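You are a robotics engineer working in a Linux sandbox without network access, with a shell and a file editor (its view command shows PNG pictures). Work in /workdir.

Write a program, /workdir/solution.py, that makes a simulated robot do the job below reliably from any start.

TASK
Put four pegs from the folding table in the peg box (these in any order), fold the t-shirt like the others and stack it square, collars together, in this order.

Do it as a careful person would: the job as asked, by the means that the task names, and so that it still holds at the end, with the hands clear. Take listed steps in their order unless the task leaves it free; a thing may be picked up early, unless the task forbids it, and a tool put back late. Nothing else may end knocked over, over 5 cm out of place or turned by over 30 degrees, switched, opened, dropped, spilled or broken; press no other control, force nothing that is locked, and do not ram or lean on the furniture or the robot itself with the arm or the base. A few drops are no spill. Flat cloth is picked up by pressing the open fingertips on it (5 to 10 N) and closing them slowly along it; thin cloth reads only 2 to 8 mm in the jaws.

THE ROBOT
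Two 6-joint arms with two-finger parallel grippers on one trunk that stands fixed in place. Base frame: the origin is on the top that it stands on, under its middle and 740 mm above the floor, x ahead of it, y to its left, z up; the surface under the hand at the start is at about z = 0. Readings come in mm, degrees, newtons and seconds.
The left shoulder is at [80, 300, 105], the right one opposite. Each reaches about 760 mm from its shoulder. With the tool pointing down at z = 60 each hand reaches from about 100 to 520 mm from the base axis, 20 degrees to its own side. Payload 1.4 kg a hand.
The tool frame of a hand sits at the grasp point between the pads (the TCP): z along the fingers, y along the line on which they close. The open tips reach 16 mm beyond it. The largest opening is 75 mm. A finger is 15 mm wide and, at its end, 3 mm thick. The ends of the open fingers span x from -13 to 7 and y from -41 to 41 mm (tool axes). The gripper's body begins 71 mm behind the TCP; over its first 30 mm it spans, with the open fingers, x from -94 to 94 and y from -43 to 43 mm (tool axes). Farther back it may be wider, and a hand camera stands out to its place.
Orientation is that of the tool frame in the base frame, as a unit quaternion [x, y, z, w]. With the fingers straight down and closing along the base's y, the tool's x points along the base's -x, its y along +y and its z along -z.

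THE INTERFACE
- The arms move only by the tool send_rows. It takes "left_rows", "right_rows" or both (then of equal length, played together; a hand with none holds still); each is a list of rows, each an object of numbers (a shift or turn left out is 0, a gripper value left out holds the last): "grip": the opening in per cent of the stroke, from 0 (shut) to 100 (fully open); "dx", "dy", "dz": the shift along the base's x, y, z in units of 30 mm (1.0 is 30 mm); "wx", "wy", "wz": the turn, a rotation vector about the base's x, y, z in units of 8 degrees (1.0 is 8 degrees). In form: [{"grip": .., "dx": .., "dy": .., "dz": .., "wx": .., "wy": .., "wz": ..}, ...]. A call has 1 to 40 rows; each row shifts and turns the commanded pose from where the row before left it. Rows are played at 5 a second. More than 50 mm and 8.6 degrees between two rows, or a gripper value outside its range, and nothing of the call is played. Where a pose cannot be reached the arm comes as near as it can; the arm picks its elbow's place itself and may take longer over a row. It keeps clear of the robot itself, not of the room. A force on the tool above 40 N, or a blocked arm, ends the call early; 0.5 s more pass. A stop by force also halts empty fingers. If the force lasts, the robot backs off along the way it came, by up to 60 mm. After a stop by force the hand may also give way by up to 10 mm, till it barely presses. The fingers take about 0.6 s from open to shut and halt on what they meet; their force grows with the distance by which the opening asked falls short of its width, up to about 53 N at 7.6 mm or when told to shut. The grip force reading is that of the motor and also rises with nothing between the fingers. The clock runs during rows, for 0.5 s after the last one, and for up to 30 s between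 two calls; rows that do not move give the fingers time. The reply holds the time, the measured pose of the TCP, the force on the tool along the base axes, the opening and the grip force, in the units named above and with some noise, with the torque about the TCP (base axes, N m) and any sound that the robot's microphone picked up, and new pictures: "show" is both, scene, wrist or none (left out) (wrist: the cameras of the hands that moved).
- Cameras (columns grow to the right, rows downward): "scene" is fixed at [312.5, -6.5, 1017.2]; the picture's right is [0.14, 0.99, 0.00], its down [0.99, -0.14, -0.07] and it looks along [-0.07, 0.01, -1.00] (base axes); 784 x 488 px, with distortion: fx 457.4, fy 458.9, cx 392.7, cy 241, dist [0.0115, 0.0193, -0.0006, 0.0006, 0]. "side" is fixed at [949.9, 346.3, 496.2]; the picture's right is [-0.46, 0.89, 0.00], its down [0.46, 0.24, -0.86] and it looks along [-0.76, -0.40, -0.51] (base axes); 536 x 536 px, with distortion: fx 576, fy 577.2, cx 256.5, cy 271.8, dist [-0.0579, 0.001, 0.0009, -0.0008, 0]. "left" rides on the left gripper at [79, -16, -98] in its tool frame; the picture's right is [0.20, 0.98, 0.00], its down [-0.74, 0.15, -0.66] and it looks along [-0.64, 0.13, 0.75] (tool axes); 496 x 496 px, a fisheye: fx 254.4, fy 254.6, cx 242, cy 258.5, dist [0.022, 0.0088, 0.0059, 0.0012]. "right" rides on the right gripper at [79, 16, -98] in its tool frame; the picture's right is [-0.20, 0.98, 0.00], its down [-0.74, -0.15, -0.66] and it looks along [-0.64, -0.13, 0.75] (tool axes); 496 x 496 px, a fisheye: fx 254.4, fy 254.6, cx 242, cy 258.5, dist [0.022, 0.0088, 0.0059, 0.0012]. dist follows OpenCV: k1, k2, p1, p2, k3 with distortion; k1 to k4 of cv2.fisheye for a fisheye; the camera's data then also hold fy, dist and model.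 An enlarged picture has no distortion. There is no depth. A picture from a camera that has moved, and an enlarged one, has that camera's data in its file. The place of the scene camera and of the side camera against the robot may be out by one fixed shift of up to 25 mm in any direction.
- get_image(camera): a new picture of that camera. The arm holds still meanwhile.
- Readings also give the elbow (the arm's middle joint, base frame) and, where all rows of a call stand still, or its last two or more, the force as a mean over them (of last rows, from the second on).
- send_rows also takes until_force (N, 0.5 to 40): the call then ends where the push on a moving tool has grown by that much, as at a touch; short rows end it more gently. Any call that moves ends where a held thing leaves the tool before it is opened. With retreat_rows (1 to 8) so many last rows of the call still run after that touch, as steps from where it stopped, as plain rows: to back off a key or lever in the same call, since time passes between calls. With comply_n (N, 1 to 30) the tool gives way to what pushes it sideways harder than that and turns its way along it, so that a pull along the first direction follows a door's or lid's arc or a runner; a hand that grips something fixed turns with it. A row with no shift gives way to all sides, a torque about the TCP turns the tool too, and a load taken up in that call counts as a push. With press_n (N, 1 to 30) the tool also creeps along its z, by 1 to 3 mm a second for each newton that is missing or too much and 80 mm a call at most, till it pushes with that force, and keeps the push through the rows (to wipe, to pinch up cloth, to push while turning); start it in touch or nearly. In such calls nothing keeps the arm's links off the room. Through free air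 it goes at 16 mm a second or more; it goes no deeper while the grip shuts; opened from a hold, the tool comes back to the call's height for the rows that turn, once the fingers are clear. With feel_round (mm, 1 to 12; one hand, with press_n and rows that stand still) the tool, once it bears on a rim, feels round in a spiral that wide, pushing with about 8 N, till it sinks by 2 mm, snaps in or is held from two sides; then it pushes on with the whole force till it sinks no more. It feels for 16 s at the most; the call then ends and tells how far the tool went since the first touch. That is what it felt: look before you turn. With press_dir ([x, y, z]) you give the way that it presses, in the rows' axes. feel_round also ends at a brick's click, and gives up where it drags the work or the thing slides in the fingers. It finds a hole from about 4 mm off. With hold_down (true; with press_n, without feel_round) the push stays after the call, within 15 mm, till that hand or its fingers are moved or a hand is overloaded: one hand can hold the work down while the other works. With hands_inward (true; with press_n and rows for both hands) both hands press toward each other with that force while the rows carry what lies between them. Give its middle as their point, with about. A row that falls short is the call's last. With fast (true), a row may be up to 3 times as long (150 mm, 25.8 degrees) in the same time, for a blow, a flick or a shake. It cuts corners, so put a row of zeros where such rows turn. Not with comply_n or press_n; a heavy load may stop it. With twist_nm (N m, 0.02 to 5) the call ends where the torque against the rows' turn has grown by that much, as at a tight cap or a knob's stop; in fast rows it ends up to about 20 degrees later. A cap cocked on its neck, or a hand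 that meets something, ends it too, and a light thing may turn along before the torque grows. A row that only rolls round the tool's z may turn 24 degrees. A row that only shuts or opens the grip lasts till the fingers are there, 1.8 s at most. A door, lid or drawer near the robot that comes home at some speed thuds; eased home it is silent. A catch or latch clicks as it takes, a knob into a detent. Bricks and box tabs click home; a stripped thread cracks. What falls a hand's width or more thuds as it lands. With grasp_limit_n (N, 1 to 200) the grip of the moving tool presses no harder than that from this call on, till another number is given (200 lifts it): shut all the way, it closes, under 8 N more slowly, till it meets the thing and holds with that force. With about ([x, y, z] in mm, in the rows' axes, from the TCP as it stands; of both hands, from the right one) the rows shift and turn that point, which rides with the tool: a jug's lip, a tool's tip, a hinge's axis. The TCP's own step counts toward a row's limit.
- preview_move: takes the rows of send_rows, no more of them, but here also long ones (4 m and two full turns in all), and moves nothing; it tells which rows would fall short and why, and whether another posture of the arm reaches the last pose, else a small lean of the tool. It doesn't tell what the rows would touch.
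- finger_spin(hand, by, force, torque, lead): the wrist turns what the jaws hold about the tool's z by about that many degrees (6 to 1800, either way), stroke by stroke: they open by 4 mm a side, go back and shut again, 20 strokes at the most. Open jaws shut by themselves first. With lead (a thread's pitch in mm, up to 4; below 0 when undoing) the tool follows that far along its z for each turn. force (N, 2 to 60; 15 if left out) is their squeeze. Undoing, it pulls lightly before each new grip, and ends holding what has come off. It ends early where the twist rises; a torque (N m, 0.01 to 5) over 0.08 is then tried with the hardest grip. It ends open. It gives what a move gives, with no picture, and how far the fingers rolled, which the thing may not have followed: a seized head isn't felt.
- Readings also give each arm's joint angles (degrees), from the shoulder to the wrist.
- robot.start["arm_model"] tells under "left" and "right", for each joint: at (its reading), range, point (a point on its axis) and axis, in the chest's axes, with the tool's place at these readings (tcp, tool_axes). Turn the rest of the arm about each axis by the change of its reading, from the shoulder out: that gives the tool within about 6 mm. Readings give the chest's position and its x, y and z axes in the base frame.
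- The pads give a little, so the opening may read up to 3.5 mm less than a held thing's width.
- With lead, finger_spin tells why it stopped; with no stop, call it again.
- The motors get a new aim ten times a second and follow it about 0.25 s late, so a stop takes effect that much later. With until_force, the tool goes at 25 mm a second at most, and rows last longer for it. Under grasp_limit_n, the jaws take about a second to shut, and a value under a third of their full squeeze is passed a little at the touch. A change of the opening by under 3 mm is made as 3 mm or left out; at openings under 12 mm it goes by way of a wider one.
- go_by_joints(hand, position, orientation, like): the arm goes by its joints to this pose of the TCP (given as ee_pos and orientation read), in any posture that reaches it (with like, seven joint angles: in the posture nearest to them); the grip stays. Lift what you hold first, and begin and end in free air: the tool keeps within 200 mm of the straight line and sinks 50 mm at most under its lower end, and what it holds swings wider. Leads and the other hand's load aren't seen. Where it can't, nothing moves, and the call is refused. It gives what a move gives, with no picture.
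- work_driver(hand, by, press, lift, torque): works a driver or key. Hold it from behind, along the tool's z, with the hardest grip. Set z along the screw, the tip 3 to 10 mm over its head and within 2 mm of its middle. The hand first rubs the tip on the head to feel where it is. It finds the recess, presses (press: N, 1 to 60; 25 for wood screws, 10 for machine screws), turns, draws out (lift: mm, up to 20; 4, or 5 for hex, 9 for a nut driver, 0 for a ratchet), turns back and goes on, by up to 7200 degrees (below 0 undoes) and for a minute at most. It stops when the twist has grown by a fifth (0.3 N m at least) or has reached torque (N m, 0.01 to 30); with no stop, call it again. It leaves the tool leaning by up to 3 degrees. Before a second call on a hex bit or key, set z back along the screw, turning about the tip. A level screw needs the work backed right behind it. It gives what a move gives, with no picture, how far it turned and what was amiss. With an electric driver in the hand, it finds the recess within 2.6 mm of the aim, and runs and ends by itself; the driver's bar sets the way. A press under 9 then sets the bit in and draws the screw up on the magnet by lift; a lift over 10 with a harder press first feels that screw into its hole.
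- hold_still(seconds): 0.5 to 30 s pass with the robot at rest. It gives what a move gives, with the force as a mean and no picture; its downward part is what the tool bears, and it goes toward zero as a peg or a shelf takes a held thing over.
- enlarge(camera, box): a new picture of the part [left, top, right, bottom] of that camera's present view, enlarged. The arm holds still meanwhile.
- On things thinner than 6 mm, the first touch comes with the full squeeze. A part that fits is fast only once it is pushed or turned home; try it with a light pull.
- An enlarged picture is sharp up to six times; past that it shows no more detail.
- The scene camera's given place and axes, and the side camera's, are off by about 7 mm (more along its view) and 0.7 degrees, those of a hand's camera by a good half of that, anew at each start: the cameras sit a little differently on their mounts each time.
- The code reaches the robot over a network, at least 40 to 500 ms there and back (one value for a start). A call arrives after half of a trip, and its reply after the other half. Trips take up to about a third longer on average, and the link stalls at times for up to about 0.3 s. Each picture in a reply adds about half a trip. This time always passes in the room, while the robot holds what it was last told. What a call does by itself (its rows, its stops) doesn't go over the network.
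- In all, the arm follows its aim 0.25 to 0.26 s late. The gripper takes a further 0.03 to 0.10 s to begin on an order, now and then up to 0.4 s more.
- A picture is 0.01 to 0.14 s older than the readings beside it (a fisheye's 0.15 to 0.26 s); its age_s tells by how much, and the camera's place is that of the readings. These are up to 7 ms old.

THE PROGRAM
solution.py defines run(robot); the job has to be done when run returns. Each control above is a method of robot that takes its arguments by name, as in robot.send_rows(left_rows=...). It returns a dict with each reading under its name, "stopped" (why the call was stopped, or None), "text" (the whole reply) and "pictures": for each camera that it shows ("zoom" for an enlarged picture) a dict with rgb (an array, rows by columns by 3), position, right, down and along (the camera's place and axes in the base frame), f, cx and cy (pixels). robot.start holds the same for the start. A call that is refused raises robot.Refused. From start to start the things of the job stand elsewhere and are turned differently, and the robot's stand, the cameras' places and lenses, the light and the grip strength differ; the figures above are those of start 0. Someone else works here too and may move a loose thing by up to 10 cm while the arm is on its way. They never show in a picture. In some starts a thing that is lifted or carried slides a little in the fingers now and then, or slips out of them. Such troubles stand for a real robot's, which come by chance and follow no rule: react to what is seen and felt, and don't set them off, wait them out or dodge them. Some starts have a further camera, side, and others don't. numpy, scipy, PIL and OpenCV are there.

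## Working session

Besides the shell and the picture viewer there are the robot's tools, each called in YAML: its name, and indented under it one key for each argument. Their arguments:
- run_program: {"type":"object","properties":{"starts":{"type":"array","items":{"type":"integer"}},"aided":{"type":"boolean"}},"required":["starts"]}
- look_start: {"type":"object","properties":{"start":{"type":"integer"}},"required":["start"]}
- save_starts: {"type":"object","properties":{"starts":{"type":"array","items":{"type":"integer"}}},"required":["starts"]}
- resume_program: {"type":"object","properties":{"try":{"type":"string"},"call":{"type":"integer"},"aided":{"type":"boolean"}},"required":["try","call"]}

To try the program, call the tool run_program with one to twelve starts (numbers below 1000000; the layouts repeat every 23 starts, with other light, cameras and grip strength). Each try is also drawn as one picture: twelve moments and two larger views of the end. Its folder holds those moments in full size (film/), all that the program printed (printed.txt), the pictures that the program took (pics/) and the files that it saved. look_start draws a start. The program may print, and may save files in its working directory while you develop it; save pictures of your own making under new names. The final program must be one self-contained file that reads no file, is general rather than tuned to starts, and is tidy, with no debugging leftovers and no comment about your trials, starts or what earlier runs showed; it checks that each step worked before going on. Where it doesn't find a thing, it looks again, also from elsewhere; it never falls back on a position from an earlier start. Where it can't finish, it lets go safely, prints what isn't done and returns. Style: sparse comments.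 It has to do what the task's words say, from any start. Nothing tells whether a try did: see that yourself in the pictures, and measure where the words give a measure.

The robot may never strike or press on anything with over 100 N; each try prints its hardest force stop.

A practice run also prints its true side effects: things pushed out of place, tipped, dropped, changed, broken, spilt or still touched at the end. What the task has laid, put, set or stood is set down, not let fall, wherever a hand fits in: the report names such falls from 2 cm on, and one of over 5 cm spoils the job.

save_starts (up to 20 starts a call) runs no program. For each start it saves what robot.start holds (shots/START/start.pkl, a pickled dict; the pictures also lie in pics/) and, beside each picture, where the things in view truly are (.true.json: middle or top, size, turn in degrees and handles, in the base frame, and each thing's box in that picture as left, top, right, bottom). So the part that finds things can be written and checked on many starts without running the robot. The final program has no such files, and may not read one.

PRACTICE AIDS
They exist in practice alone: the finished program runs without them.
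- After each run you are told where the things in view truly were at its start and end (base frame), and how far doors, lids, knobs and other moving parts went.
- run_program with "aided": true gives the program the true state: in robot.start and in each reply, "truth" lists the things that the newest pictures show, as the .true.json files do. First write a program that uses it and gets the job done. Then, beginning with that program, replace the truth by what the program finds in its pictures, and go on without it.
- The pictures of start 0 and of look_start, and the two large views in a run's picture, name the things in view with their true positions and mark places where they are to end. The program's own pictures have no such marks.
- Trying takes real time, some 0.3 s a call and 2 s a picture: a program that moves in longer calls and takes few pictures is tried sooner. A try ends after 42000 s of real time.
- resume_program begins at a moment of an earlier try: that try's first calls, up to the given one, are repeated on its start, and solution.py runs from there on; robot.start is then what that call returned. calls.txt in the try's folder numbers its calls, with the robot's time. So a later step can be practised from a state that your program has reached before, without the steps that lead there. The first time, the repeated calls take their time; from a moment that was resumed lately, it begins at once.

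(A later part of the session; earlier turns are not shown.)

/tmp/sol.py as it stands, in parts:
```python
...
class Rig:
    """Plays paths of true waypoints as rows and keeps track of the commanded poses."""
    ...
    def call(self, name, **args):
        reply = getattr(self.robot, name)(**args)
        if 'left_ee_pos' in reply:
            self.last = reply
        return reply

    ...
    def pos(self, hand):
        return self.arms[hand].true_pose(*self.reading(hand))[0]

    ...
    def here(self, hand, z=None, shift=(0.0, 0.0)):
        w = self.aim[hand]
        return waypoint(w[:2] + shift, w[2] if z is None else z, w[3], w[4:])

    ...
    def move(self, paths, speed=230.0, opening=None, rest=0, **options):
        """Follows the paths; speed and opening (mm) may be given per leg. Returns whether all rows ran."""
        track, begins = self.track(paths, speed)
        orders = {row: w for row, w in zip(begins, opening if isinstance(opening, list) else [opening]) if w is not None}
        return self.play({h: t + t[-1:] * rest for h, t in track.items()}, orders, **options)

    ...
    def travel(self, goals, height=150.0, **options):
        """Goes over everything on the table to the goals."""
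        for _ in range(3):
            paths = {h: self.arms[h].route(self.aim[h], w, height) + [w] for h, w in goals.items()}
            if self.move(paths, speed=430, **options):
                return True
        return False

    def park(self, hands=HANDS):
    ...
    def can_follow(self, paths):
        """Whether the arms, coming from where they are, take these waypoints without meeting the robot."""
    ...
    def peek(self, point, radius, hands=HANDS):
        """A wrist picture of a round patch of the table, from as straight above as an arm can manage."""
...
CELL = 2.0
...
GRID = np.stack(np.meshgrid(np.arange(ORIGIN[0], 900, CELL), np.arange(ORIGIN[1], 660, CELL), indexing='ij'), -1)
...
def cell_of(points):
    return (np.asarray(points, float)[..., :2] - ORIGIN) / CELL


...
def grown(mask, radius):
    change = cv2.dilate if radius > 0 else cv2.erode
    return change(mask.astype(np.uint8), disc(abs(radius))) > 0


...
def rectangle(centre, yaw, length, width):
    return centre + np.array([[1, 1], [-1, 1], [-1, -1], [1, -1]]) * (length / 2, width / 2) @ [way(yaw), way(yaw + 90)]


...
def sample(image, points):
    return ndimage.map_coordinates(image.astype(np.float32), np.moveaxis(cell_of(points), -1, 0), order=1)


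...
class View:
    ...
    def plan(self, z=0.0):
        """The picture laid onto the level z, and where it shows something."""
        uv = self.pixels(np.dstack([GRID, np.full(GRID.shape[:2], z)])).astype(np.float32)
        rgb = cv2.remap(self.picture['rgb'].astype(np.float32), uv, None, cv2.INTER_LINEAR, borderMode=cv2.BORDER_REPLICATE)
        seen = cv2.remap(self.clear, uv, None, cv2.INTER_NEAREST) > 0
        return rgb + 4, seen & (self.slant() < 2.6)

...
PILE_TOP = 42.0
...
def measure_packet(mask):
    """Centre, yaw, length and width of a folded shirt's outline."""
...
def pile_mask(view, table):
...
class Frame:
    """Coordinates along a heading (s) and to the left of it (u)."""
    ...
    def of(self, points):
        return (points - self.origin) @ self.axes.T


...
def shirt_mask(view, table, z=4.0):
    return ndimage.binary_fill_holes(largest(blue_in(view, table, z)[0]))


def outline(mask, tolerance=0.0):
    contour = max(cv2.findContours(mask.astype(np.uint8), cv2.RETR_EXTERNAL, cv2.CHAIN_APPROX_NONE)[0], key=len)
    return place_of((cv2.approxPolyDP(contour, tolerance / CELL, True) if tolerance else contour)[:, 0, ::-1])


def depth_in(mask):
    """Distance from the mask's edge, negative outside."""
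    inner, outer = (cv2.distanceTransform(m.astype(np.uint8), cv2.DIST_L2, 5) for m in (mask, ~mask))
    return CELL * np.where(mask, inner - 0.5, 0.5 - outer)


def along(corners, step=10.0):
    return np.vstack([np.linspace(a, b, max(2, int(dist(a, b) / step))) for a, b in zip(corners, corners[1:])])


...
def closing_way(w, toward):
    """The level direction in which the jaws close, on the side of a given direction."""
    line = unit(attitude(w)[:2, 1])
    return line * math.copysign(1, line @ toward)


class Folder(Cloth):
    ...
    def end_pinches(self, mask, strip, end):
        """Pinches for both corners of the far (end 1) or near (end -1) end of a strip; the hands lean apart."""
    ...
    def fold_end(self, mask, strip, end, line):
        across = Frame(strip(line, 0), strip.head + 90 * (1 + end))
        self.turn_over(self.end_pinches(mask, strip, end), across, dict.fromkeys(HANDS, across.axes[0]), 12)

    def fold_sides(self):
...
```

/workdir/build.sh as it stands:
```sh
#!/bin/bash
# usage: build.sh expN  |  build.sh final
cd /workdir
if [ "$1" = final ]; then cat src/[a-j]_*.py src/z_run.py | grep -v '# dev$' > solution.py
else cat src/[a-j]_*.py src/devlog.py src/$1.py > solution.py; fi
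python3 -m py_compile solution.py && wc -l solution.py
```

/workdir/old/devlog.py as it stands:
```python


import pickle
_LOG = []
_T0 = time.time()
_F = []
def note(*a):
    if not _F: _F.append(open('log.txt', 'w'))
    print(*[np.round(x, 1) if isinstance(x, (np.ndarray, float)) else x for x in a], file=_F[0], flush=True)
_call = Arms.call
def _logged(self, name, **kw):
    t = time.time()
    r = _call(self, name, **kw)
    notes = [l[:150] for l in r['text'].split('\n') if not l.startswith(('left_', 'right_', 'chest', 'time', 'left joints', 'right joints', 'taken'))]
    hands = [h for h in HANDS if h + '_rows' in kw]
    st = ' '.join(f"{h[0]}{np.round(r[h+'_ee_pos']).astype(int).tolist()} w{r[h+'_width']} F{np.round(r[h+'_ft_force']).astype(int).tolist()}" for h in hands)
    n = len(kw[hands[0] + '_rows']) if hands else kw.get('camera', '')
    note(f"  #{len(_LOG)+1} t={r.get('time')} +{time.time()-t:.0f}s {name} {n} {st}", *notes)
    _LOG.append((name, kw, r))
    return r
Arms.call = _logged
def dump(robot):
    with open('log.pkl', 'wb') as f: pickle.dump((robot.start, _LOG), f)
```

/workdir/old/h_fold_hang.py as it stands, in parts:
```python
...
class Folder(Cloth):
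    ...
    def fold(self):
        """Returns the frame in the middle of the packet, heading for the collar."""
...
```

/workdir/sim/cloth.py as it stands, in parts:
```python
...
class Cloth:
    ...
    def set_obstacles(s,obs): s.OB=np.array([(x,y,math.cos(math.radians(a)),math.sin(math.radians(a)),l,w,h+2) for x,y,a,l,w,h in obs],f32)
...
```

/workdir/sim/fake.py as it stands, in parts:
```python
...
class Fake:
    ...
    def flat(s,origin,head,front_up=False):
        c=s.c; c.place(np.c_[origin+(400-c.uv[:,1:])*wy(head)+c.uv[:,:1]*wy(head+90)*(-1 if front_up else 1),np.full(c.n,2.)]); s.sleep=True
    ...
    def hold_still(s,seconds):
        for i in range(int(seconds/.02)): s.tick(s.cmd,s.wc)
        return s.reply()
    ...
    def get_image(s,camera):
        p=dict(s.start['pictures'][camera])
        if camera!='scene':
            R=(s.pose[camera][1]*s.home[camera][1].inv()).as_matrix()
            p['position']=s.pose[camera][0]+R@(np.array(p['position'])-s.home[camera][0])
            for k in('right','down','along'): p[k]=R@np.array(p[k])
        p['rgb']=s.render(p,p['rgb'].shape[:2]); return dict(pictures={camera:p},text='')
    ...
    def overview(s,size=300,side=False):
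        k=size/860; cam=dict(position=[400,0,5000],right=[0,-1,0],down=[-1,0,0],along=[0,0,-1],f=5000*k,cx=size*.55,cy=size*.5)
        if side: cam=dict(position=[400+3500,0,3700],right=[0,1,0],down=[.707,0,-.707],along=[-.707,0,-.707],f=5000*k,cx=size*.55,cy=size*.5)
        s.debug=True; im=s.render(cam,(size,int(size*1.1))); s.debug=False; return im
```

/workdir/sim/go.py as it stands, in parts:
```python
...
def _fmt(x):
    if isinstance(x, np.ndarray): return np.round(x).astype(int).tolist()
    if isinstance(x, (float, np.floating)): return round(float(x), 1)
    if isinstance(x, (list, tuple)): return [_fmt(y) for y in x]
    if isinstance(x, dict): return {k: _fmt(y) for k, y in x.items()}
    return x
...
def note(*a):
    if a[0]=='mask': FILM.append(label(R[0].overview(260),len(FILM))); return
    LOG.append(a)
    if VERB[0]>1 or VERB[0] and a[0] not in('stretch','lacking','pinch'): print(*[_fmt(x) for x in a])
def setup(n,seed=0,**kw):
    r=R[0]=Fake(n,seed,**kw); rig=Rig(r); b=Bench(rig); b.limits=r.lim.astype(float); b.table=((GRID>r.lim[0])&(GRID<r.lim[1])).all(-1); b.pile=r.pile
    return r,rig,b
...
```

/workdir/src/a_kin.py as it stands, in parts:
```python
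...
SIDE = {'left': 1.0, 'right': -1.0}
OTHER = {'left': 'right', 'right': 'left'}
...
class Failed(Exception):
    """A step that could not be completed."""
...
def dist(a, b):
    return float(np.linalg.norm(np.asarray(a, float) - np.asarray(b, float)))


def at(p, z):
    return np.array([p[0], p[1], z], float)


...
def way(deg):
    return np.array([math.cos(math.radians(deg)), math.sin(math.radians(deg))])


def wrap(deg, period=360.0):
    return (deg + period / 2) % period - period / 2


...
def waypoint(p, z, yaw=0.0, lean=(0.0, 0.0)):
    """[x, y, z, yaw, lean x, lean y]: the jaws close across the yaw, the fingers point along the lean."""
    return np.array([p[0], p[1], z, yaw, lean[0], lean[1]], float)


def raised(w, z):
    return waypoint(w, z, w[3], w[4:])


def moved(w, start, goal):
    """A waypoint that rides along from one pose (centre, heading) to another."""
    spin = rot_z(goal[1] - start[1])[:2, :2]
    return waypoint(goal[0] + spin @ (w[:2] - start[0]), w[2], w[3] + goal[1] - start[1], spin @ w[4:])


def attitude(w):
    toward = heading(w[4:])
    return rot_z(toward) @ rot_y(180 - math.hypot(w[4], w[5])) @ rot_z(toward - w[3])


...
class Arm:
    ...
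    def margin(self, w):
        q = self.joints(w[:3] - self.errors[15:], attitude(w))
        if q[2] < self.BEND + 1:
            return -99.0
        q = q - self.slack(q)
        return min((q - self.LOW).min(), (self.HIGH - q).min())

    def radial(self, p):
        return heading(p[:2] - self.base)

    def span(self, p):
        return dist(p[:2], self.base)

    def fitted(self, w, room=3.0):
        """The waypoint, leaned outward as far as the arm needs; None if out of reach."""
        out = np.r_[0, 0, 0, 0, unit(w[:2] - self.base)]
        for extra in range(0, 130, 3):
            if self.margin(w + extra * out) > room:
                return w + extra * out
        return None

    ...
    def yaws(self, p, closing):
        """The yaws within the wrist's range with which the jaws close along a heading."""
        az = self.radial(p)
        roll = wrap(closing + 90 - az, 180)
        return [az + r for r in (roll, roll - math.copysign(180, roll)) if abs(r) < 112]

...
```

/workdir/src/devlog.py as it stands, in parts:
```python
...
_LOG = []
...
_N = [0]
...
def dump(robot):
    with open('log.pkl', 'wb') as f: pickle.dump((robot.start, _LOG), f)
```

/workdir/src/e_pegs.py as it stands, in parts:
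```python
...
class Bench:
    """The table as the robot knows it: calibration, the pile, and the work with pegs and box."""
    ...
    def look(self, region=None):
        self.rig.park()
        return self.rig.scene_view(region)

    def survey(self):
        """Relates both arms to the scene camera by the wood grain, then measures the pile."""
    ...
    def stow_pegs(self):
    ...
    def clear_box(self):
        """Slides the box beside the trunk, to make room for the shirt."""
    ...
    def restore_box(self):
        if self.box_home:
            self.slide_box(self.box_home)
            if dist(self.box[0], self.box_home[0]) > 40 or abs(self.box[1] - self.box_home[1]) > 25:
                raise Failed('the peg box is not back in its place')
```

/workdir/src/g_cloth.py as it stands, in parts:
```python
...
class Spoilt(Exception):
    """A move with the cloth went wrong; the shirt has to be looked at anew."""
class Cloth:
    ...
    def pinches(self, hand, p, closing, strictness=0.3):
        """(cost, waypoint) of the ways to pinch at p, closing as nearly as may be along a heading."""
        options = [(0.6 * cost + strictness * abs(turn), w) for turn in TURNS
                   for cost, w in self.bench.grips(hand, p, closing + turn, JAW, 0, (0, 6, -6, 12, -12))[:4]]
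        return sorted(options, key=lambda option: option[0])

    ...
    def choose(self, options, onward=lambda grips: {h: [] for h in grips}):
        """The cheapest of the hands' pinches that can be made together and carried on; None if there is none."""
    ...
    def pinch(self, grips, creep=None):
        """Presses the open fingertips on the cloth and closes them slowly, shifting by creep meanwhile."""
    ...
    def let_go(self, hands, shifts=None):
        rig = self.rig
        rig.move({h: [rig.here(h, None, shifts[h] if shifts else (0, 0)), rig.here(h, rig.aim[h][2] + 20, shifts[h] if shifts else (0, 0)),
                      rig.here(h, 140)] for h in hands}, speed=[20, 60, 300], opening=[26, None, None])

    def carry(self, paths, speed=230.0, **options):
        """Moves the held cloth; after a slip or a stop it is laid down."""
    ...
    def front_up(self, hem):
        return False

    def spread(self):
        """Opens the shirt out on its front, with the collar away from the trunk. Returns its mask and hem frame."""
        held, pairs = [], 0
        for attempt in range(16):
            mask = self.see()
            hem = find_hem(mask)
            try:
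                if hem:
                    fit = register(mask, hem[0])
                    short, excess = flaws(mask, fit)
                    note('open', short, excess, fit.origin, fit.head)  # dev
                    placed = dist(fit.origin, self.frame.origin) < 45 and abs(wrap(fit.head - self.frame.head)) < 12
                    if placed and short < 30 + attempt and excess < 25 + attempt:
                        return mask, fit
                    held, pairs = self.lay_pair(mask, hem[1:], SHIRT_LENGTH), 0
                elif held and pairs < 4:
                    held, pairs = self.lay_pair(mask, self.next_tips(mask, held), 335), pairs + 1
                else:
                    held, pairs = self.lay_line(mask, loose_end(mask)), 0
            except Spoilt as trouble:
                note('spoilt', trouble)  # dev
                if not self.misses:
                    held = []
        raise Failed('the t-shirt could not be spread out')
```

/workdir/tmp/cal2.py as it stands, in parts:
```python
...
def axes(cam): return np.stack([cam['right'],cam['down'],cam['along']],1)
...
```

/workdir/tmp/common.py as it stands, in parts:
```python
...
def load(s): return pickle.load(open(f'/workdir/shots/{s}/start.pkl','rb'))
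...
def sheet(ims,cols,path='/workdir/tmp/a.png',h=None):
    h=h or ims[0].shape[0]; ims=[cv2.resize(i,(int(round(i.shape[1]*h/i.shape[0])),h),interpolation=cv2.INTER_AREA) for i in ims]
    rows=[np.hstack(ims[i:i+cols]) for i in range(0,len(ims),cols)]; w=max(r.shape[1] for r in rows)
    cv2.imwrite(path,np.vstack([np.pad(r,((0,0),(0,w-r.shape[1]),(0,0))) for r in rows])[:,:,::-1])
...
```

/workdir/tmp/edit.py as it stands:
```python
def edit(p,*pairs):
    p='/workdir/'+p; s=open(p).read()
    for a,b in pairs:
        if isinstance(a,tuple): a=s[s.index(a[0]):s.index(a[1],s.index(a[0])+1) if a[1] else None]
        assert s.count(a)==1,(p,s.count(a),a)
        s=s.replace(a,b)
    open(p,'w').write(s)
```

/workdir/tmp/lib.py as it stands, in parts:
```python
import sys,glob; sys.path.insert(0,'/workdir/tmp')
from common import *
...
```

```bash
cd /workdir && cat > src/i_pile.py <<'E'


GRIPPER = np.array([(x, y, z) for x in (-94, -40, 15) for y in (-43, 43) for z in (-71, -101)]
                   + [(x, y, z) for x in (-20, 9) for y in (-12, 12) for z in (-25, -45)], float)
CAMERA = np.array([79.0, -16, -98]) + 17 * np.vstack([np.eye(3), -np.eye(3)])


def fingertip(p, yaw, lean):
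    """The waypoint that has the fingertips at p, low against the pile's bottom shirt."""
    w = waypoint(p, 0, yaw, lean)
    w[:3] = at(p, 11) - 13 * attitude(w)[:, 2]
    return w


class Pile:
    """The pile of folded shirts, which is slid into reach of both hands and back. Its frame heads for the fold."""

    def __init__(self, bench):
        self.bench, self.rig = bench, bench.rig
        centre, collar, self.length, self.width = bench.pile
        self.home = self.frame = Frame(centre, wrap(collar + 180))
        self.top = PILE_TOP
        self.cloth = np.zeros(GRID.shape[:2], bool)

    def views(self):
        yield self.bench.look()
        for radius in (150, 200):
            view = self.rig.peek(self.frame.origin, radius)
            if view is not None:
                yield view

    def locate(self):
        for view in self.views():
            mask = pile_mask(view, self.bench.table)[0]
            if self.top > PILE_TOP:
                mask = shirt_mask(view, self.bench.table, PILE_TOP + 6)
            if mask.sum() > 6000 and (grown(mask, 6) & ~view.plan(PILE_TOP)[1]).sum() < 60:
                centre, yaw, length, width = measure_packet(mask)
                note('pile at', centre, yaw, length, width, self.frame)  # dev
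                if dist((length, width), (self.length, self.width)) < 45:
                    self.frame = Frame(centre, self.frame.head + wrap(yaw - self.frame.head, 90))
                    return

    def clearance(self, hand, w, frame):
        """How far the gripper's body stays off the table, the cloth on it and the pile."""
        points = w[:3] + np.vstack([GRIPPER, CAMERA * (1, SIDE[hand], 1)]) @ attitude(w).T
        beside = (np.abs(frame.of(points[:, :2])) - (self.length / 2 + 5, self.width / 2 + 5)).max(1)
        i, j = cell_of(points).astype(int).T
        return min((points[:, 2] - 20 * self.cloth[i, j]).min(), np.maximum(beside, points[:, 2] - self.top).min())

    def pusher(self, hand, contacts, frames):
        """(cost, path) of the ways to lead both fingertips through contacts, which head the way of the push."""
        arm, found = self.rig.arms[hand], []
        leans = sorted((abs(lean - 15) + 2.5 * abs(tilt), lean, tilt) for lean in range(-25, 46, 5) for tilt in (0, 6, -6, 12, -12))
        for yaw in arm.yaws(contacts[0].origin, contacts[0].head + 90):
            path = []
            for contact, frame in zip(contacts, frames):
                ways = ((cost, fingertip(contact.origin, yaw + contact.head - contacts[0].head, (lean, tilt) @ contact.axes))
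                        for cost, lean, tilt in leans)
                path.append(next(((cost, w) for cost, w in ways if arm.margin(w) > 3.5 and self.clearance(hand, w, frame) > -6), None))
            if None not in path:
                found.append((max(cost for cost, _ in path), hand, [w for _, w in path]))
        return found

    def push(self, direction, length, turn):
        """Pushes the pile along one of its axes, as far as one hand can."""
        rig, start = self.rig, self.frame
        back = (self.width if direction % 180 else self.length) / 2 + 7
        for share in (1, 0.75, 0.5, 0.3):
            frames = [Frame(start.origin + k * length * way(start.head + direction + k * turn / 2), start.head + k * turn)
                      for k in share * np.array([0, 0, 0.33, 0.67, 1, 1])]
            contacts = [Frame(f.origin - (back + gap) * way(f.head + direction), f.head + direction)
                        for f, gap in zip(frames, (26, 0, 0, 0, 0, 20))]
            for _, hand, path in sorted((o for h in HANDS for o in self.pusher(h, contacts, frames)), key=lambda o: o[0]):
                if rig.can_follow({hand: [raised(path[0], 110)] + path}):
                    note('push', hand, direction, length, turn, share, path[1], path[-2])  # dev
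                    rig.park([OTHER[hand]])
                    rig.travel({hand: raised(path[0], 110)}, opening=60)
                    if rig.move({hand: [raised(path[0], path[0][2] + 25)] + path}, speed=[150, 60, 70, 110, 110, 110, 110]):
                        self.frame = frames[-1]
                    rig.move({hand: rig.here(hand, 150)})
                    return True
        return False

    def clamp(self, hand, frames, gaps):
        """The path of one shut hand at its end of the pile, at gaps from it."""
        arm, found = self.rig.arms[hand], []
        end = SIDE[hand] * math.copysign(1, frames[0].axes[0][1])
        across = -45 * math.copysign(1, frames[0].axes[1][0])

        def best(frame, gap, roll):
            p = frame(end * (self.length / 2 + 9 + gap), across)
            az, options = arm.radial(p), []
            for swing in (0, 20, 40, 55):
                toward = az + np.clip(wrap(frame.head + 90 * (1 + end) - az), -swing, swing)
                ways = (fingertip(p, toward + roll, lean * way(toward)) for lean in range(22, 75, 4))
                w = next((w for w in ways if arm.margin(w) > 3.5), None)
                if w is not None:
                    options.append((min(self.clearance(hand, w, frame), 12) + 0.02 * swing, w))
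            return max(options, key=lambda option: option[0], default=(-99, None))

        for roll in range(-90, 91, 30):
            path = [best(frame, gap, roll) for frame, gap in zip(frames, gaps)]
            found.append((min(score for score, _ in path) - 0.01 * abs(roll), [w for _, w in path]))
        return [path for score, path in sorted(found, key=lambda option: -option[0]) if score > -12]

    def squeeze(self, goal):
        """Takes the pile between both hands and slides it to a frame."""
        rig, start = self.rig, self.frame
        frames = [Frame(start.origin + k * (goal.origin - start.origin), start.head + k * (goal.head - start.head))
                  for k in (0, 0, 0.25, 0.5, 0.75, 1, 1)]
        for both in itertools.product(*(self.clamp(h, frames, (26, -14, -14, -14, -14, -14, 22))[:3] for h in HANDS)):
            paths = dict(zip(HANDS, both))
            if rig.can_follow({h: [raised(p[0], 110)] + p for h, p in paths.items()}):
                note('squeeze', start, goal, {h: (p[1], p[-2]) for h, p in paths.items()})  # dev
                rig.travel({h: raised(p[0], 110) for h, p in paths.items()}, opening=0)
                rig.move({h: [raised(p[0], p[0][2] + 25), p[0]] for h, p in paths.items()}, speed=[150, 60], rest=1)
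                lift = {h: np.r_[0, 0, np.clip(p[0][2] - rig.pos(h)[2], -8, 8), 0, 0, 0] for h, p in paths.items()}
                paths = {h: [w + lift[h] for w in p] for h, p in paths.items()}
                rig.move({h: p[1] for h, p in paths.items()}, speed=60, rest=1)
                note('lag', lift, {h: rig.pos(h) - rig.aim[h][:3] for h in HANDS})  # dev
                if rig.move({h: p[2:] for h, p in paths.items()}, speed=100):
                    self.frame = goal
                rig.move({h: rig.here(h, 150) for h in HANDS})
                return True
        return False

    def slide(self, goal, slack, order=(0, 1)):
        """Returns whether the pile has come within slack of a frame."""
        for _ in range(6):
            offset, turn = self.frame.of(goal.origin), wrap(goal.head - self.frame.head)
            if np.linalg.norm(offset) < slack and abs(turn) < 12:
                return True
            if abs(wrap(self.home.head, 180)) > 45 and (abs(turn) > 12 or goal.origin[0] < self.frame.origin[0] - slack):
                worked = self.squeeze(goal)
            else:
                axis = next((a for a in order if abs(offset[a]) > 0.6 * slack), np.argmax(np.abs(offset)))
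                length = abs(offset[axis])
                worked = self.push(90 * axis + 180 * (offset[axis] < 0), length, np.clip(turn, -0.12 * length, 0.12 * length))
            if not worked:
                return False
            self.locate()
        return False
E
cat > src/j_stack.py <<'E'


class Stacker(Folder):
    """Brings the folded shirt onto the pile."""

    def __init__(self, bench):
        super().__init__(bench)
        self.pile = Pile(bench)

    def packet(self, mask, head):
        """Frame in the middle of the folded shirt, heading for the fold, with its length and width."""
        yaw = head + wrap(measure_packet(mask)[1] - head, 90)
        low, high = np.percentile(Frame((0, 0), yaw).of(GRID[mask]), (0.3, 99.7), axis=0)
        return Frame(Frame((0, 0), yaw)((low + high) / 2), yaw), *(high - low + CELL)

    def course(self, grips, packet, long, goal, top, hang):
        """The hands' paths from the pinch to the packet's place at a goal frame."""
        def station(frame, s, z):
            shifted = frame(s - long / 2 + 16, 0), frame.head
            return {h: raised(moved(w, (packet.origin, packet.head), shifted), z) for h, w in grips.items()}

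        end = long / 2 - 30
        if hang:
            stations = [(packet, end + 5, 55), (packet, end + 20, 170), (packet, end + 20, long + 55), (goal, -long / 2 - 20, long + top + 15),
                        (goal, -long / 2 - 15, long + top - 25), (goal, -10, top + 105), (goal, end - 25, top + 45), (goal, end, top + 25)]
        else:
            stations = [(packet, end + 10, 50), (goal, -long / 2 - 25, top + 40), (goal, -40, top + 36), (goal, end, top + 27)]
        return {h: [station(*s)[h] for s in stations] for h in grips}

    def landing(self, options, packet, long, wide):
        """The nearest pose of the pile at which both hands can lay the packet on it."""
        pile, start = self.pile, self.pile.frame
        if abs(wrap(start.head, 180)) < 45:
            frames = [Frame(start(0, -shift * math.copysign(1, start.origin[1])), start.head) for shift in range(0, 400, 15)]
        else:
            frames = [Frame((x, y), head) for x in range(460, 620, 20) for y in range(-140, 100, 20) for head in range(-70, -20, 10)]
        room = depth_in(self.bench.table & ~pile.cloth)
        grips = {hand: options[hand][0][1] for hand in HANDS}
        for frame in sorted(frames, key=lambda f: dist(f.origin, start.origin) + 2 * abs(f.head - start.head)):
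            corners = rectangle(frame.origin, frame.head, pile.length, pile.width)
            paths = self.course(grips, packet, long, frame, PILE_TOP, True)
            if sample(room, along(np.vstack([corners, corners[:1]]))).min() > 30 \
                    and all(self.rig.arms[h].span(w) < 665 and self.rig.arms[h].fitted(w) is not None for h, p in paths.items() for w in p) \
                    and self.rig.can_follow(paths):
                return frame
        raise Failed('the pile cannot be brought into reach')

    def transfer(self, options, packet, long, goal, top, hang):
        grips = self.choose(options, lambda g: self.course(g, packet, long, goal, top, hang))
        if grips is None:
            raise Spoilt('the pile is out of reach')
        paths = self.course(grips, packet, long, goal, top, hang)
        self.pinch(grips, {h: 14 * closing_way(w, -packet.axes[0]) for h, w in grips.items()})
        if hang:
            self.carry({h: p[:4] for h, p in paths.items()}, [130, 200, 220, 200])
            self.rig.call('get_image', camera='side' if 'side' in self.rig.robot.start['pictures'] else 'scene')  # dev
            self.carry({h: p[4:] for h, p in paths.items()}, [120, 170, 150, 90], rest=1)
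        else:
            self.carry(paths, [100, 130, 130, 120], rest=1)
        note('laid', {h: self.rig.pos(h) - p[-1][:3] for h, p in paths.items()})  # dev
        self.let_go(grips, {h: 9 * closing_way(self.rig.aim[h], goal.axes[0]) for h in grips})
E
cat > src/exp7.py <<'E'

def truth_now(rig):
    T={}
    for e in _LOG[::-1]:
        if e[0] in('get_image','enlarge'):
            for t in e[2].get('truth') or []: T.setdefault(t['name'],t)
            break
    return T
def record(c,tag,p=None,radius=150):
    rig=c.rig
    if p is not None: rig.peek(np.array(p,float),radius)
    T=truth_now(rig)
    note('TRUTH',tag,_N[0],[(n[:10],t['centre'],t.get('size'),t.get('yaw')) for n,t in T.items() if 'shirt' in n])
def single(c,mask,pk,long):
    s,u=pk.of(outline(mask)).T; p=pk(s[np.abs(u)<8].max()-16,0); G=c.pile.frame
    hand='left' if G.origin[1]>100 else 'right'
    return {hand:[(k,w) for k,w in c.pinches(hand,p,pk.head,1.0) if abs(w[3]+G.head-pk.head-c.rig.arms[hand].radial(G.origin))<112]}
def run(robot):
    T0=time.time()
    try:
        rig=Rig(robot); B=Bench(rig); B.survey()
        try: B.stow_pegs(); B.clear_box()
        except Failed as e: note('FAILED',e); print(e)
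        c=Stacker(B); P=c.pile; short=P.home.origin[0]>620
        y=[t for t in robot.start['truth'] if 'yellow' in t['name']]
        key=min(VARIANTS,key=lambda k:dist(k,P.home.origin)); var=VARIANTS[key]; note('VARIANT',var,time.time()-T0)
        c.front_up=lambda hem:(record(c,'open',hem(360,0),70),False)[1]
        see=c.see
        def timed():
            if time.time()-T0>2.0*3600: raise Failed('time')
            return see()
        c.see=timed
        try:
            for attempt in range(2):
                try:
                    mask,strip,long=c.fold_sides(); record(c,'strip',strip(300,0),150)
                    c.fold_end(mask,strip,1,long-P.length); break
                except Spoilt as e: note('SPOILT',e)
            else: raise Failed('folds')
            c.see=see; mask=c.see(); pk,long,wide=c.packet(mask,strip.head); note('packet',pk,long,wide,time.time()-T0); record(c,'packet',pk.origin)
            P.cloth=grown(mask,10); P.locate()
            if var=='one': opts=single(c,mask,pk,long)
            else:
                opts=c.end_pinches(mask,pk,1)
                goal=c.landing(opts,pk,long,wide) if var=='H' else Frame(pk(long/2,0)+150*way((pk.head+P.frame.head)/2)+(0,20),P.frame.head) if not short else Frame(pk(long/2,0)+175*way(-20),-40)
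                note('landing',goal); note('slid',P.slide(goal,25),P.frame); record(c,'slid')
            for attempt in range(2):
                try: c.transfer(opts,pk,long,P.frame,PILE_TOP,var!='D'); break
                except Spoilt as e:
                    note('SPOILT',e)
                    if not c.misses: break
            record(c,'stacked',P.frame.origin); P.top=62; P.cloth[:]=False; P.locate()
        except Failed as e:
            note('FAILED',e); print(e)
            if short: note('slid',P.slide(Frame((560,-40),-50),25),P.frame); record(c,'slid')
        if dist(P.frame.origin,P.home.origin)>30 or abs(P.frame.head-P.home.head)>12:
            if short: note('back1',P.slide(Frame(P.home.origin-(90,0),P.home.head),30),P.frame)
            note('back',P.slide(P.home,25,(1,0)),P.frame); record(c,'back',P.frame.origin)
        B.restore_box(); B.look(); note('END',time.time()-T0)
    except Exception as e:
        import traceback; note(traceback.format_exc()); print(repr(e)[:100])
    finally: dump(robot)
VARIANTS={(452,347):'one',(358,371):'H',(491,451):'H',(424,407):'D',(416,447):'one',(460,422):'H',(363,375):'D',(314,374):'one',(681,-121):'H',(710,-77):'D',(691,-65):'one',(720,-133):'H'}
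E
python3 - <<'E'
import sys; sys.path.insert(0,'/workdir/tmp')
from edit import edit
edit('src/g_cloth.py',("                    if placed and short < 30 + attempt and excess < 25 + attempt:\n","                    if placed and short < 30 + 4 * attempt and excess < 25 + 4 * attempt and not self.front_up(fit):\n"))
E
./build.sh exp7
cat > sim/t8.py <<'E'
from go import *
n=int(sys.argv[1]); VERB[0]=1
r,rig,b=setup(n,1,heap=None); c=Stacker(b); P=c.pile; r.flat(c.frame.origin,c.frame.head); mask,strip,long=c.fold_sides(); c.fold_end(mask,strip,1,long-P.length)
mask=c.see(); pk,long,wide=c.packet(mask,strip.head); print(pk.origin,pk.head,long,wide); P.cloth=grown(mask,10); P.locate(); opts=c.end_pinches(mask,pk,1)
t=time.time(); goal=c.landing(opts,pk,long,wide); print('landing',goal.origin,goal.head,time.time()-t)
def setpile():
    centre,psi=P.frame.origin,P.frame.head+180
    r.pile=(np.array(centre,float),psi,219.,181.); m=r.lim.mean(0); d=(r.lim[1]-r.lim[0])/2; r.c.set_obstacles([(*m,0,*d,0),(*centre,psi,110,91,42)])
loc=P.locate; P.locate=lambda:(setpile(),loc()); t=time.time()
print(P.slide(goal,25),time.time()-t); ims=[r.overview(400)]
c.transfer(opts,pk,long,P.frame,PILE_TOP,True); r.hold_still(.5); ims.append(r.overview(400)); P.top=62; P.cloth[:]=False; P.locate(); P.locate=lambda:None
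if n in(4,8,10,11,19,22): print(P.slide(Frame(P.home.origin-(90,0),P.home.head),30))
print(P.slide(P.home,25,(1,0))); sheet(ims,2,path=f'/workdir/tmp/a{n}.png')
E
cd sim && (timeout 500 python3 t8.py 2 2>&1 | cut -c1-250 | tail -16 > /tmp/o2.txt & timeout 500 python3 t8.py 8 2>&1 | cut -c1-330 | tail -20; wait; cat /tmp/o2.txt)
```

```text
1696 solution.py
[225.22850983  -6.46730691] -7.891682744497534 211.58248331535577 185.46823245624432
pile at [711, -78] 59.9 222.3 185.8 <go.Frame object at 0x7f407d458050>
landing [520. -40.] -60 0.3725423812866211
squeeze <go.Frame object at 0x7f407d45a6f0> <go.Frame object at 0x7f407d42a570> {'left': [[719, 45, 16, -152, 31, -58], [426, 32, 23, -150, 11, -19]], 'right': [[615, -153, 21, 0, 21, 36], [532, -158, 23, 12, 7, 21]]}
lag {'left': [0, 0, 0, 0, 0, 0], 'right': [0, 0, 0, 0, 0, 0]} {'left': [0, 0, 35], 'right': [0, 0, 37]}
pile at [521, -41] 119.9 221.3 185.4 <go.Frame object at 0x7f407d42a570>
True 0.7678687572479248
Traceback (most recent call last):
  File "/workdir/sim/t8.py", line 11, in <module>
    c.transfer(opts,pk,long,P.frame,PILE_TOP,True); r.hold_still(.5); ims.append(r.overview(400)); P.top=62; P.cloth[:]=False; P.locate(); P.locate=lambda:None
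    ~~~~~~~~~~^^^^^^^^^^^^^^^^^^^^^^^^^^^^^^^^^^^^
  File "/workdir/src/j_stack.py", line 56, in transfer
    self.rig.call('get_image', camera='side' if 'side' in self.rig.robot.start['pictures'] else 'scene')  # dev
    ~~~~~~~~~~~~~^^^^^^^^^^^^^^^^^^^^^^^^^^^^^^^^^^^^^^^^^^^^^^^^^^^^^^^^^^^^^^^^^^^^^^^^^^^^^^^^^^^^^^^
  File "/workdir/src/b_rig.py", line 17, in call
    reply = getattr(self.robot, name)(**args)
  File "/workdir/sim/fake.py", line 133, in get_image
    R=(s.pose[camera][1]*s.home[camera][1].inv()).as_matrix()
       ~~~~~~^^^^^^^^
KeyError: 'side'
push left 270 240.0 0.0 1 [497, 546, 24, 87, 1, 15] [486, 313, 24, 87, -1, -15]
pile at [483, 213] 176.8 221.9 186.2 <go.Frame object at 0x7fc0126b52b0>
True 0.30527806282043457
Traceback (most recent call last):
  File "/workdir/sim/t8.py", line 11, in <module>
    c.transfer(opts,pk,long,P.frame,PILE_TOP,True); r.hold_still(.5); ims.append(r.overview(400)); P.top=62; P.cloth[:]=False; P.locate(); P.locate=lambda:None
    ~~~~~~~~~~^^^^^^^^^^^^^^^^^^^^^^^^^^^^^^^^^^^^
  File "/workdir/src/j_stack.py", line 56, in transfer
    self.rig.call('get_image', camera='side' if 'side' in self.rig.robot.start['pictures'] else 'scene')  # dev
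    ~~~~~~~~~~~~~^^^^^^^^^^^^^^^^^^^^^^^^^^^^^^^^^^^^^^^^^^^^^^^^^^^^^^^^^^^^^^^^^^^^^^^^^^^^^^^^^^^^^^^
  File "/workdir/src/b_rig.py", line 17, in call
    reply = getattr(self.robot, name)(**args)
  File "/workdir/sim/fake.py", line 133, in get_image
    R=(s.pose[camera][1]*s.home[camera][1].inv()).as_matrix()
       ~~~~~~^^^^^^^^
KeyError: 'side'
```

```bash
cd /workdir/sim && sed -i "s/        if camera!='scene':/        if camera in H:/" fake.py && sed -i "s/    if isinstance(x, dict): return {k: _fmt(y)/    if isinstance(x, Frame): return _fmt([x.origin,x.head])\n&/" go.py && (timeout 500 python3 t8.py 2 2>&1 | cut -c1-250 | tail -8 > /tmp/o2.txt & timeout 500 python3 t8.py 8 2>&1 | cut -c1-330 | tail -9; wait; cat /tmp/o2.txt); cd ../tmp; python3 -c "
from common import *
sheet([cv2.imread(f'a{n}.png')[:,:,::-1] for n in (2,8)],2)"
```

```text
True 0.8028714656829834
laid {'left': [-6, -3, 0], 'right': [6, 3, 0]}
pile at [523, -36] 121.8 217.6 190.1 [[521, -41], -60.1]
squeeze [[523, -36], -58.2] [[620, -77], -120.0] {'left': [[427, 33, 23, -28, 12, -19], [629, 46, 19, -35, 23, -49]], 'right': [[538, -153, 23, 73, 7, 21], [526, -149, 23, 60, 11, 19]]}
lag {'left': [0, 0, 0, 0, 0, 0], 'right': [0, 0, 0, 0, 0, 0]} {'left': [0, 0, 37], 'right': [0, 0, 36]}
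True
push left 90 77.9 0.0 1 [530, -25, 22, -30, 26, -15] [595, -63, 20, -30, 39, -22]
push right 180 45.0 0.0 1 [625, -224, 21, 60, 20, 35] [647, -186, 20, 60, 23, 39]
True
landing [480.51061302 212.68876733] -2.9021716398397643 0.06898713111877441
push left 270 240.0 0.0 1 [497, 546, 24, 87, 1, 15] [486, 313, 24, 87, -1, -15]
pile at [483, 213] 176.8 221.9 186.2 [[481, 213], -2.9]
True 0.30409860610961914
laid {'left': [0, -4, 0], 'right': [0, 4, 0]}
pile at [472, 220] 178.6 218.6 189.7 [[483, 213], -3.2]
push left 90 231.6 -1.6 1 [470, 120, 24, -91, 0, 10] [476, 350, 24, -93, 1, 15]
True
```

View /workdir/tmp/a.png

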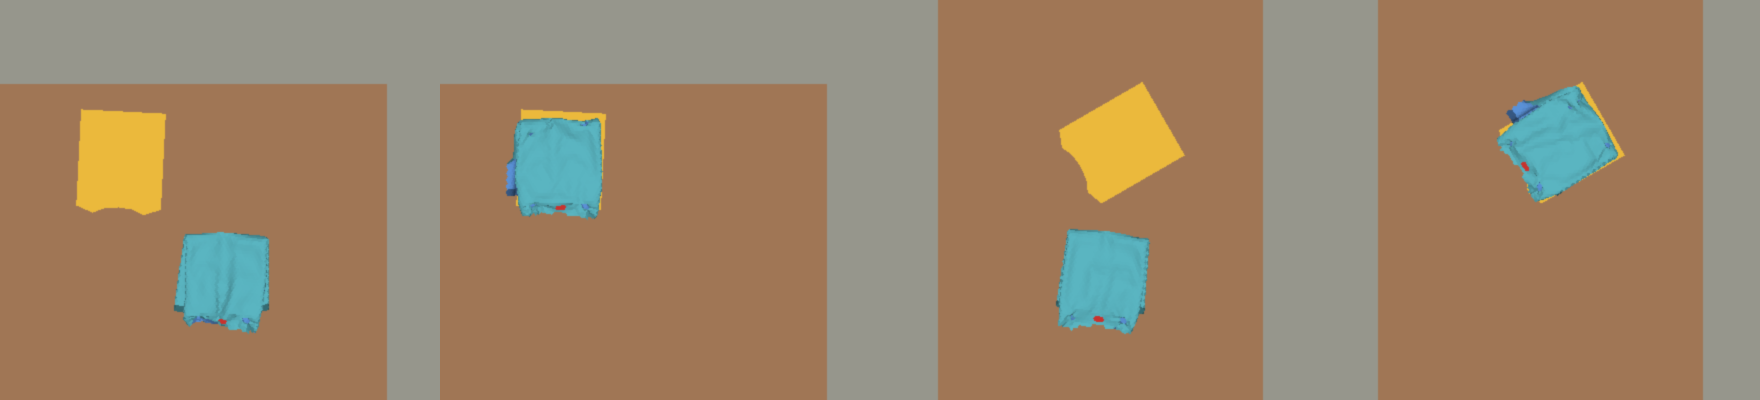

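```bash
cd /workdir && python3 - <<'E'
import sys; sys.path.insert(0,'/workdir/tmp')
from edit import edit
edit('src/exp7.py',("Frame(P.home.origin-(90,0),P.home.head)","Frame(P.home(0,-90),P.home.head)"),("        y=[t for t in robot.start['truth'] if 'yellow' in t['name']]\n",""))
edit('src/g_cloth.py',("for attempt in range(16):","for attempt in range(11):"))
E
./build.sh exp7 && timeout 550 python3 tmp/dry2.py 5; grep -v '^  #' tmp/dry/log.txt | cut -c1-140 | awk '{c[$1]++; if(c[$1]<4)print}' | tail -40; python3 -c "
import sys; sys.path.insert(0,'tmp')
from common import *
print([ (s,'side' in load(s)['pictures']) for s in (0,1,2,5,7,12,20,18,4,8,11,19)])"
```

```text
1695 solution.py
the peg box could not be moved out of the way
TypeError('rectangle() argument after * must be an iterable, not NoneType')
calibration [0.0, 0.3, -1.6, 0.0, -0.0, -0.0] [0.0, -0.4, 0.2, 0.0, -0.0, -0.0, 0.4, -0.0, -0.0, 0.1, 0.1, -0.7, 0.0, 0.1, -0.0, 1.2, -0.5, 
table [-54.0, -376.0, 654.0, 406.0]
pile [605.4, 266.9] None
pile [549.4, 320.3] None
pile [539.6, 339.4] None
pegs 0 [[546.2, -165.9], 159.04] [[[134.9, -208.4], 138.41], [[200.9, 49.6], 106.66], [[300.7, -23.2], -169.57], [[352.8, -192.4], 121.27], 
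plan ['right', [452.3, -300.7, 18.9, 4.2, 12.0, 0.9], [538.0, -187.4, 25.9, -21.0, 11.2, -4.3], [[538.0, -187.4], 159.04]]
hover [[4.2, -1.0]]
touch [0.0, -0.0, -7.0]
box [[1.5, -9.2], -13.17]
place True 10.0 0.0
pegs 1 [[546.2, -165.9], 159.04] [[[134.9, -208.4], 138.41], [[200.9, 49.6], 106.66], [[300.7, -23.2], -169.57], [[352.8, -192.4], 121.27], 
plan ['right', [352.8, -192.4, 19.1, -58.7, 9.3, -15.4], [554.5, -144.5, 26.1, -21.0, 16.8, -6.4], [[554.5, -144.5], 159.04]]
hover [[-3.0, 7.7]]
touch [0.0, 0.0, -7.0]
box [[4.4, 3.1], 2.78]
place True 10.0 0.0
pegs 2 [[546.2, -165.9], 159.04] [[[134.9, -208.4], 138.41], [[200.9, 49.6], 106.66], [[300.7, -23.2], -169.57], [[352.8, -192.4], 121.27], 
plan ['right', [300.7, -23.2, 18.9, 10.4, 11.8, 2.2], [546.2, -165.9, 27.9, -21.0, 11.2, -4.3], [[546.2, -165.9], 159.04]]
hover [[-7.1, 0.4]]
touch [0.0, 0.0, -7.0]
box [[0.0, -6.5], 0.07]
place True 10.0 0.0
slide [[546.2, -165.9], 159.04] [[31.0, -124.0], 180.0]
slide [[536.2, -150.4], 80.56] [[31.0, -124.0], 180.0]
slide [[539.7, -183.7], 153.34] [[31.0, -124.0], 180.0]
FAILED the peg box could not be moved out of the way
Traceback (most recent call last):
  File "solution.py", line 1657, in run
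    c=Stacker(B); P=c.pile; short=P.home.origin[0]>620
  File "solution.py", line 1544, in __init__
    super().__init__(bench)
    ~~~~~~~~~~~~~~~~^^^^^^^
  File "solution.py", line 1096, in __init__
    self.frame = self.choose_frame()
                 ~~~~~~~~~~~~~~~~~^^
TypeError: rectangle() argument after * must be an iterable, not NoneType

[(0, True), (1, True), (2, True), (5, True), (7, True), (12, True), (20, True), (18, True), (4, True), (8, True), (11, True), (19, True)]
```

```bash
cd /workdir && timeout 550 python3 tmp/dry2.py 11; grep -v '^  #' tmp/dry/log.txt | cut -c1-140 | awk '{c[$1]++; if(c[$1]<3)print}' | tail -22
```

```text
the peg box could not be moved out of the way
the t-shirt could not be spread out
Failed('the peg box is not back in its place')
lacking {'left': 8.0, 'right': 8.0}
stretch 196.51 0.0 -0.0
stretch 220.51 0.0 -0.0
lay 460.51 70 495
lay 474.82 75 500
FAILED the t-shirt could not be spread out
squeeze [[714.3, -92.0], -102.16] [[560.0, -40.0], -50] {'left': [[683.8, 22.2, 18.6, -74.3, 38.6, -37.7], [457.5, 10.3, 23.1, -66.1, 17.8, 
lag {'left': [0.0, 0.0, -0.0, 0.0, 0.0, 0.0], 'right': [0.0, 0.0, 0.0, 0.0, 0.0, 0.0]} {'left': [0.0, -0.0, 0.0], 'right': [0.0, 0.0, 0.0]}
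pile at [717.2, -84.3] 77.9 220.47 180.69 [[560.0, -40.0], -50]
slid False [[717.2, -84.3], -12.1]
TRUTH slid 505 []
back1 False [[717.2, -84.3], -12.1]
back False [[717.2, -84.3], -12.1]
TRUTH back 507 []
Traceback (most recent call last):
  File "solution.py", line 1691, in run
    B.restore_box(); B.look(); note('END',time.time()-T0)
    ~~~~~~~~~~~~~^^
  File "solution.py", line 990, in restore_box
    raise Failed('the peg box is not back in its place')
Failed: the peg box is not back in its place
```

```bash
cd /workdir && python3 - <<'E'
import sys; sys.path.insert(0,'/workdir/tmp')
from edit import edit
edit('src/i_pile.py',("    def locate(self):\n","    def locate(self, before=None):\n"),
("                    self.frame = Frame(centre, self.frame.head + wrap(yaw - self.frame.head, 90))\n",
"""                    guess = min((self.frame, before or self.frame), key=lambda frame: dist(frame.origin, centre)).head
                    self.frame = Frame(centre, guess + wrap(yaw - guess, 90 if self.top > PILE_TOP else 180))
"""),
("            offset, turn = self.frame.of(goal.origin), wrap(goal.head - self.frame.head)\n","            before = self.frame\n            offset, turn = before.of(goal.origin), wrap(goal.head - before.head)\n"),
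("                return False\n            self.locate()\n","                return False\n            self.locate(before)\n"))
E
./build.sh exp7
```

```text
1697 solution.py
```

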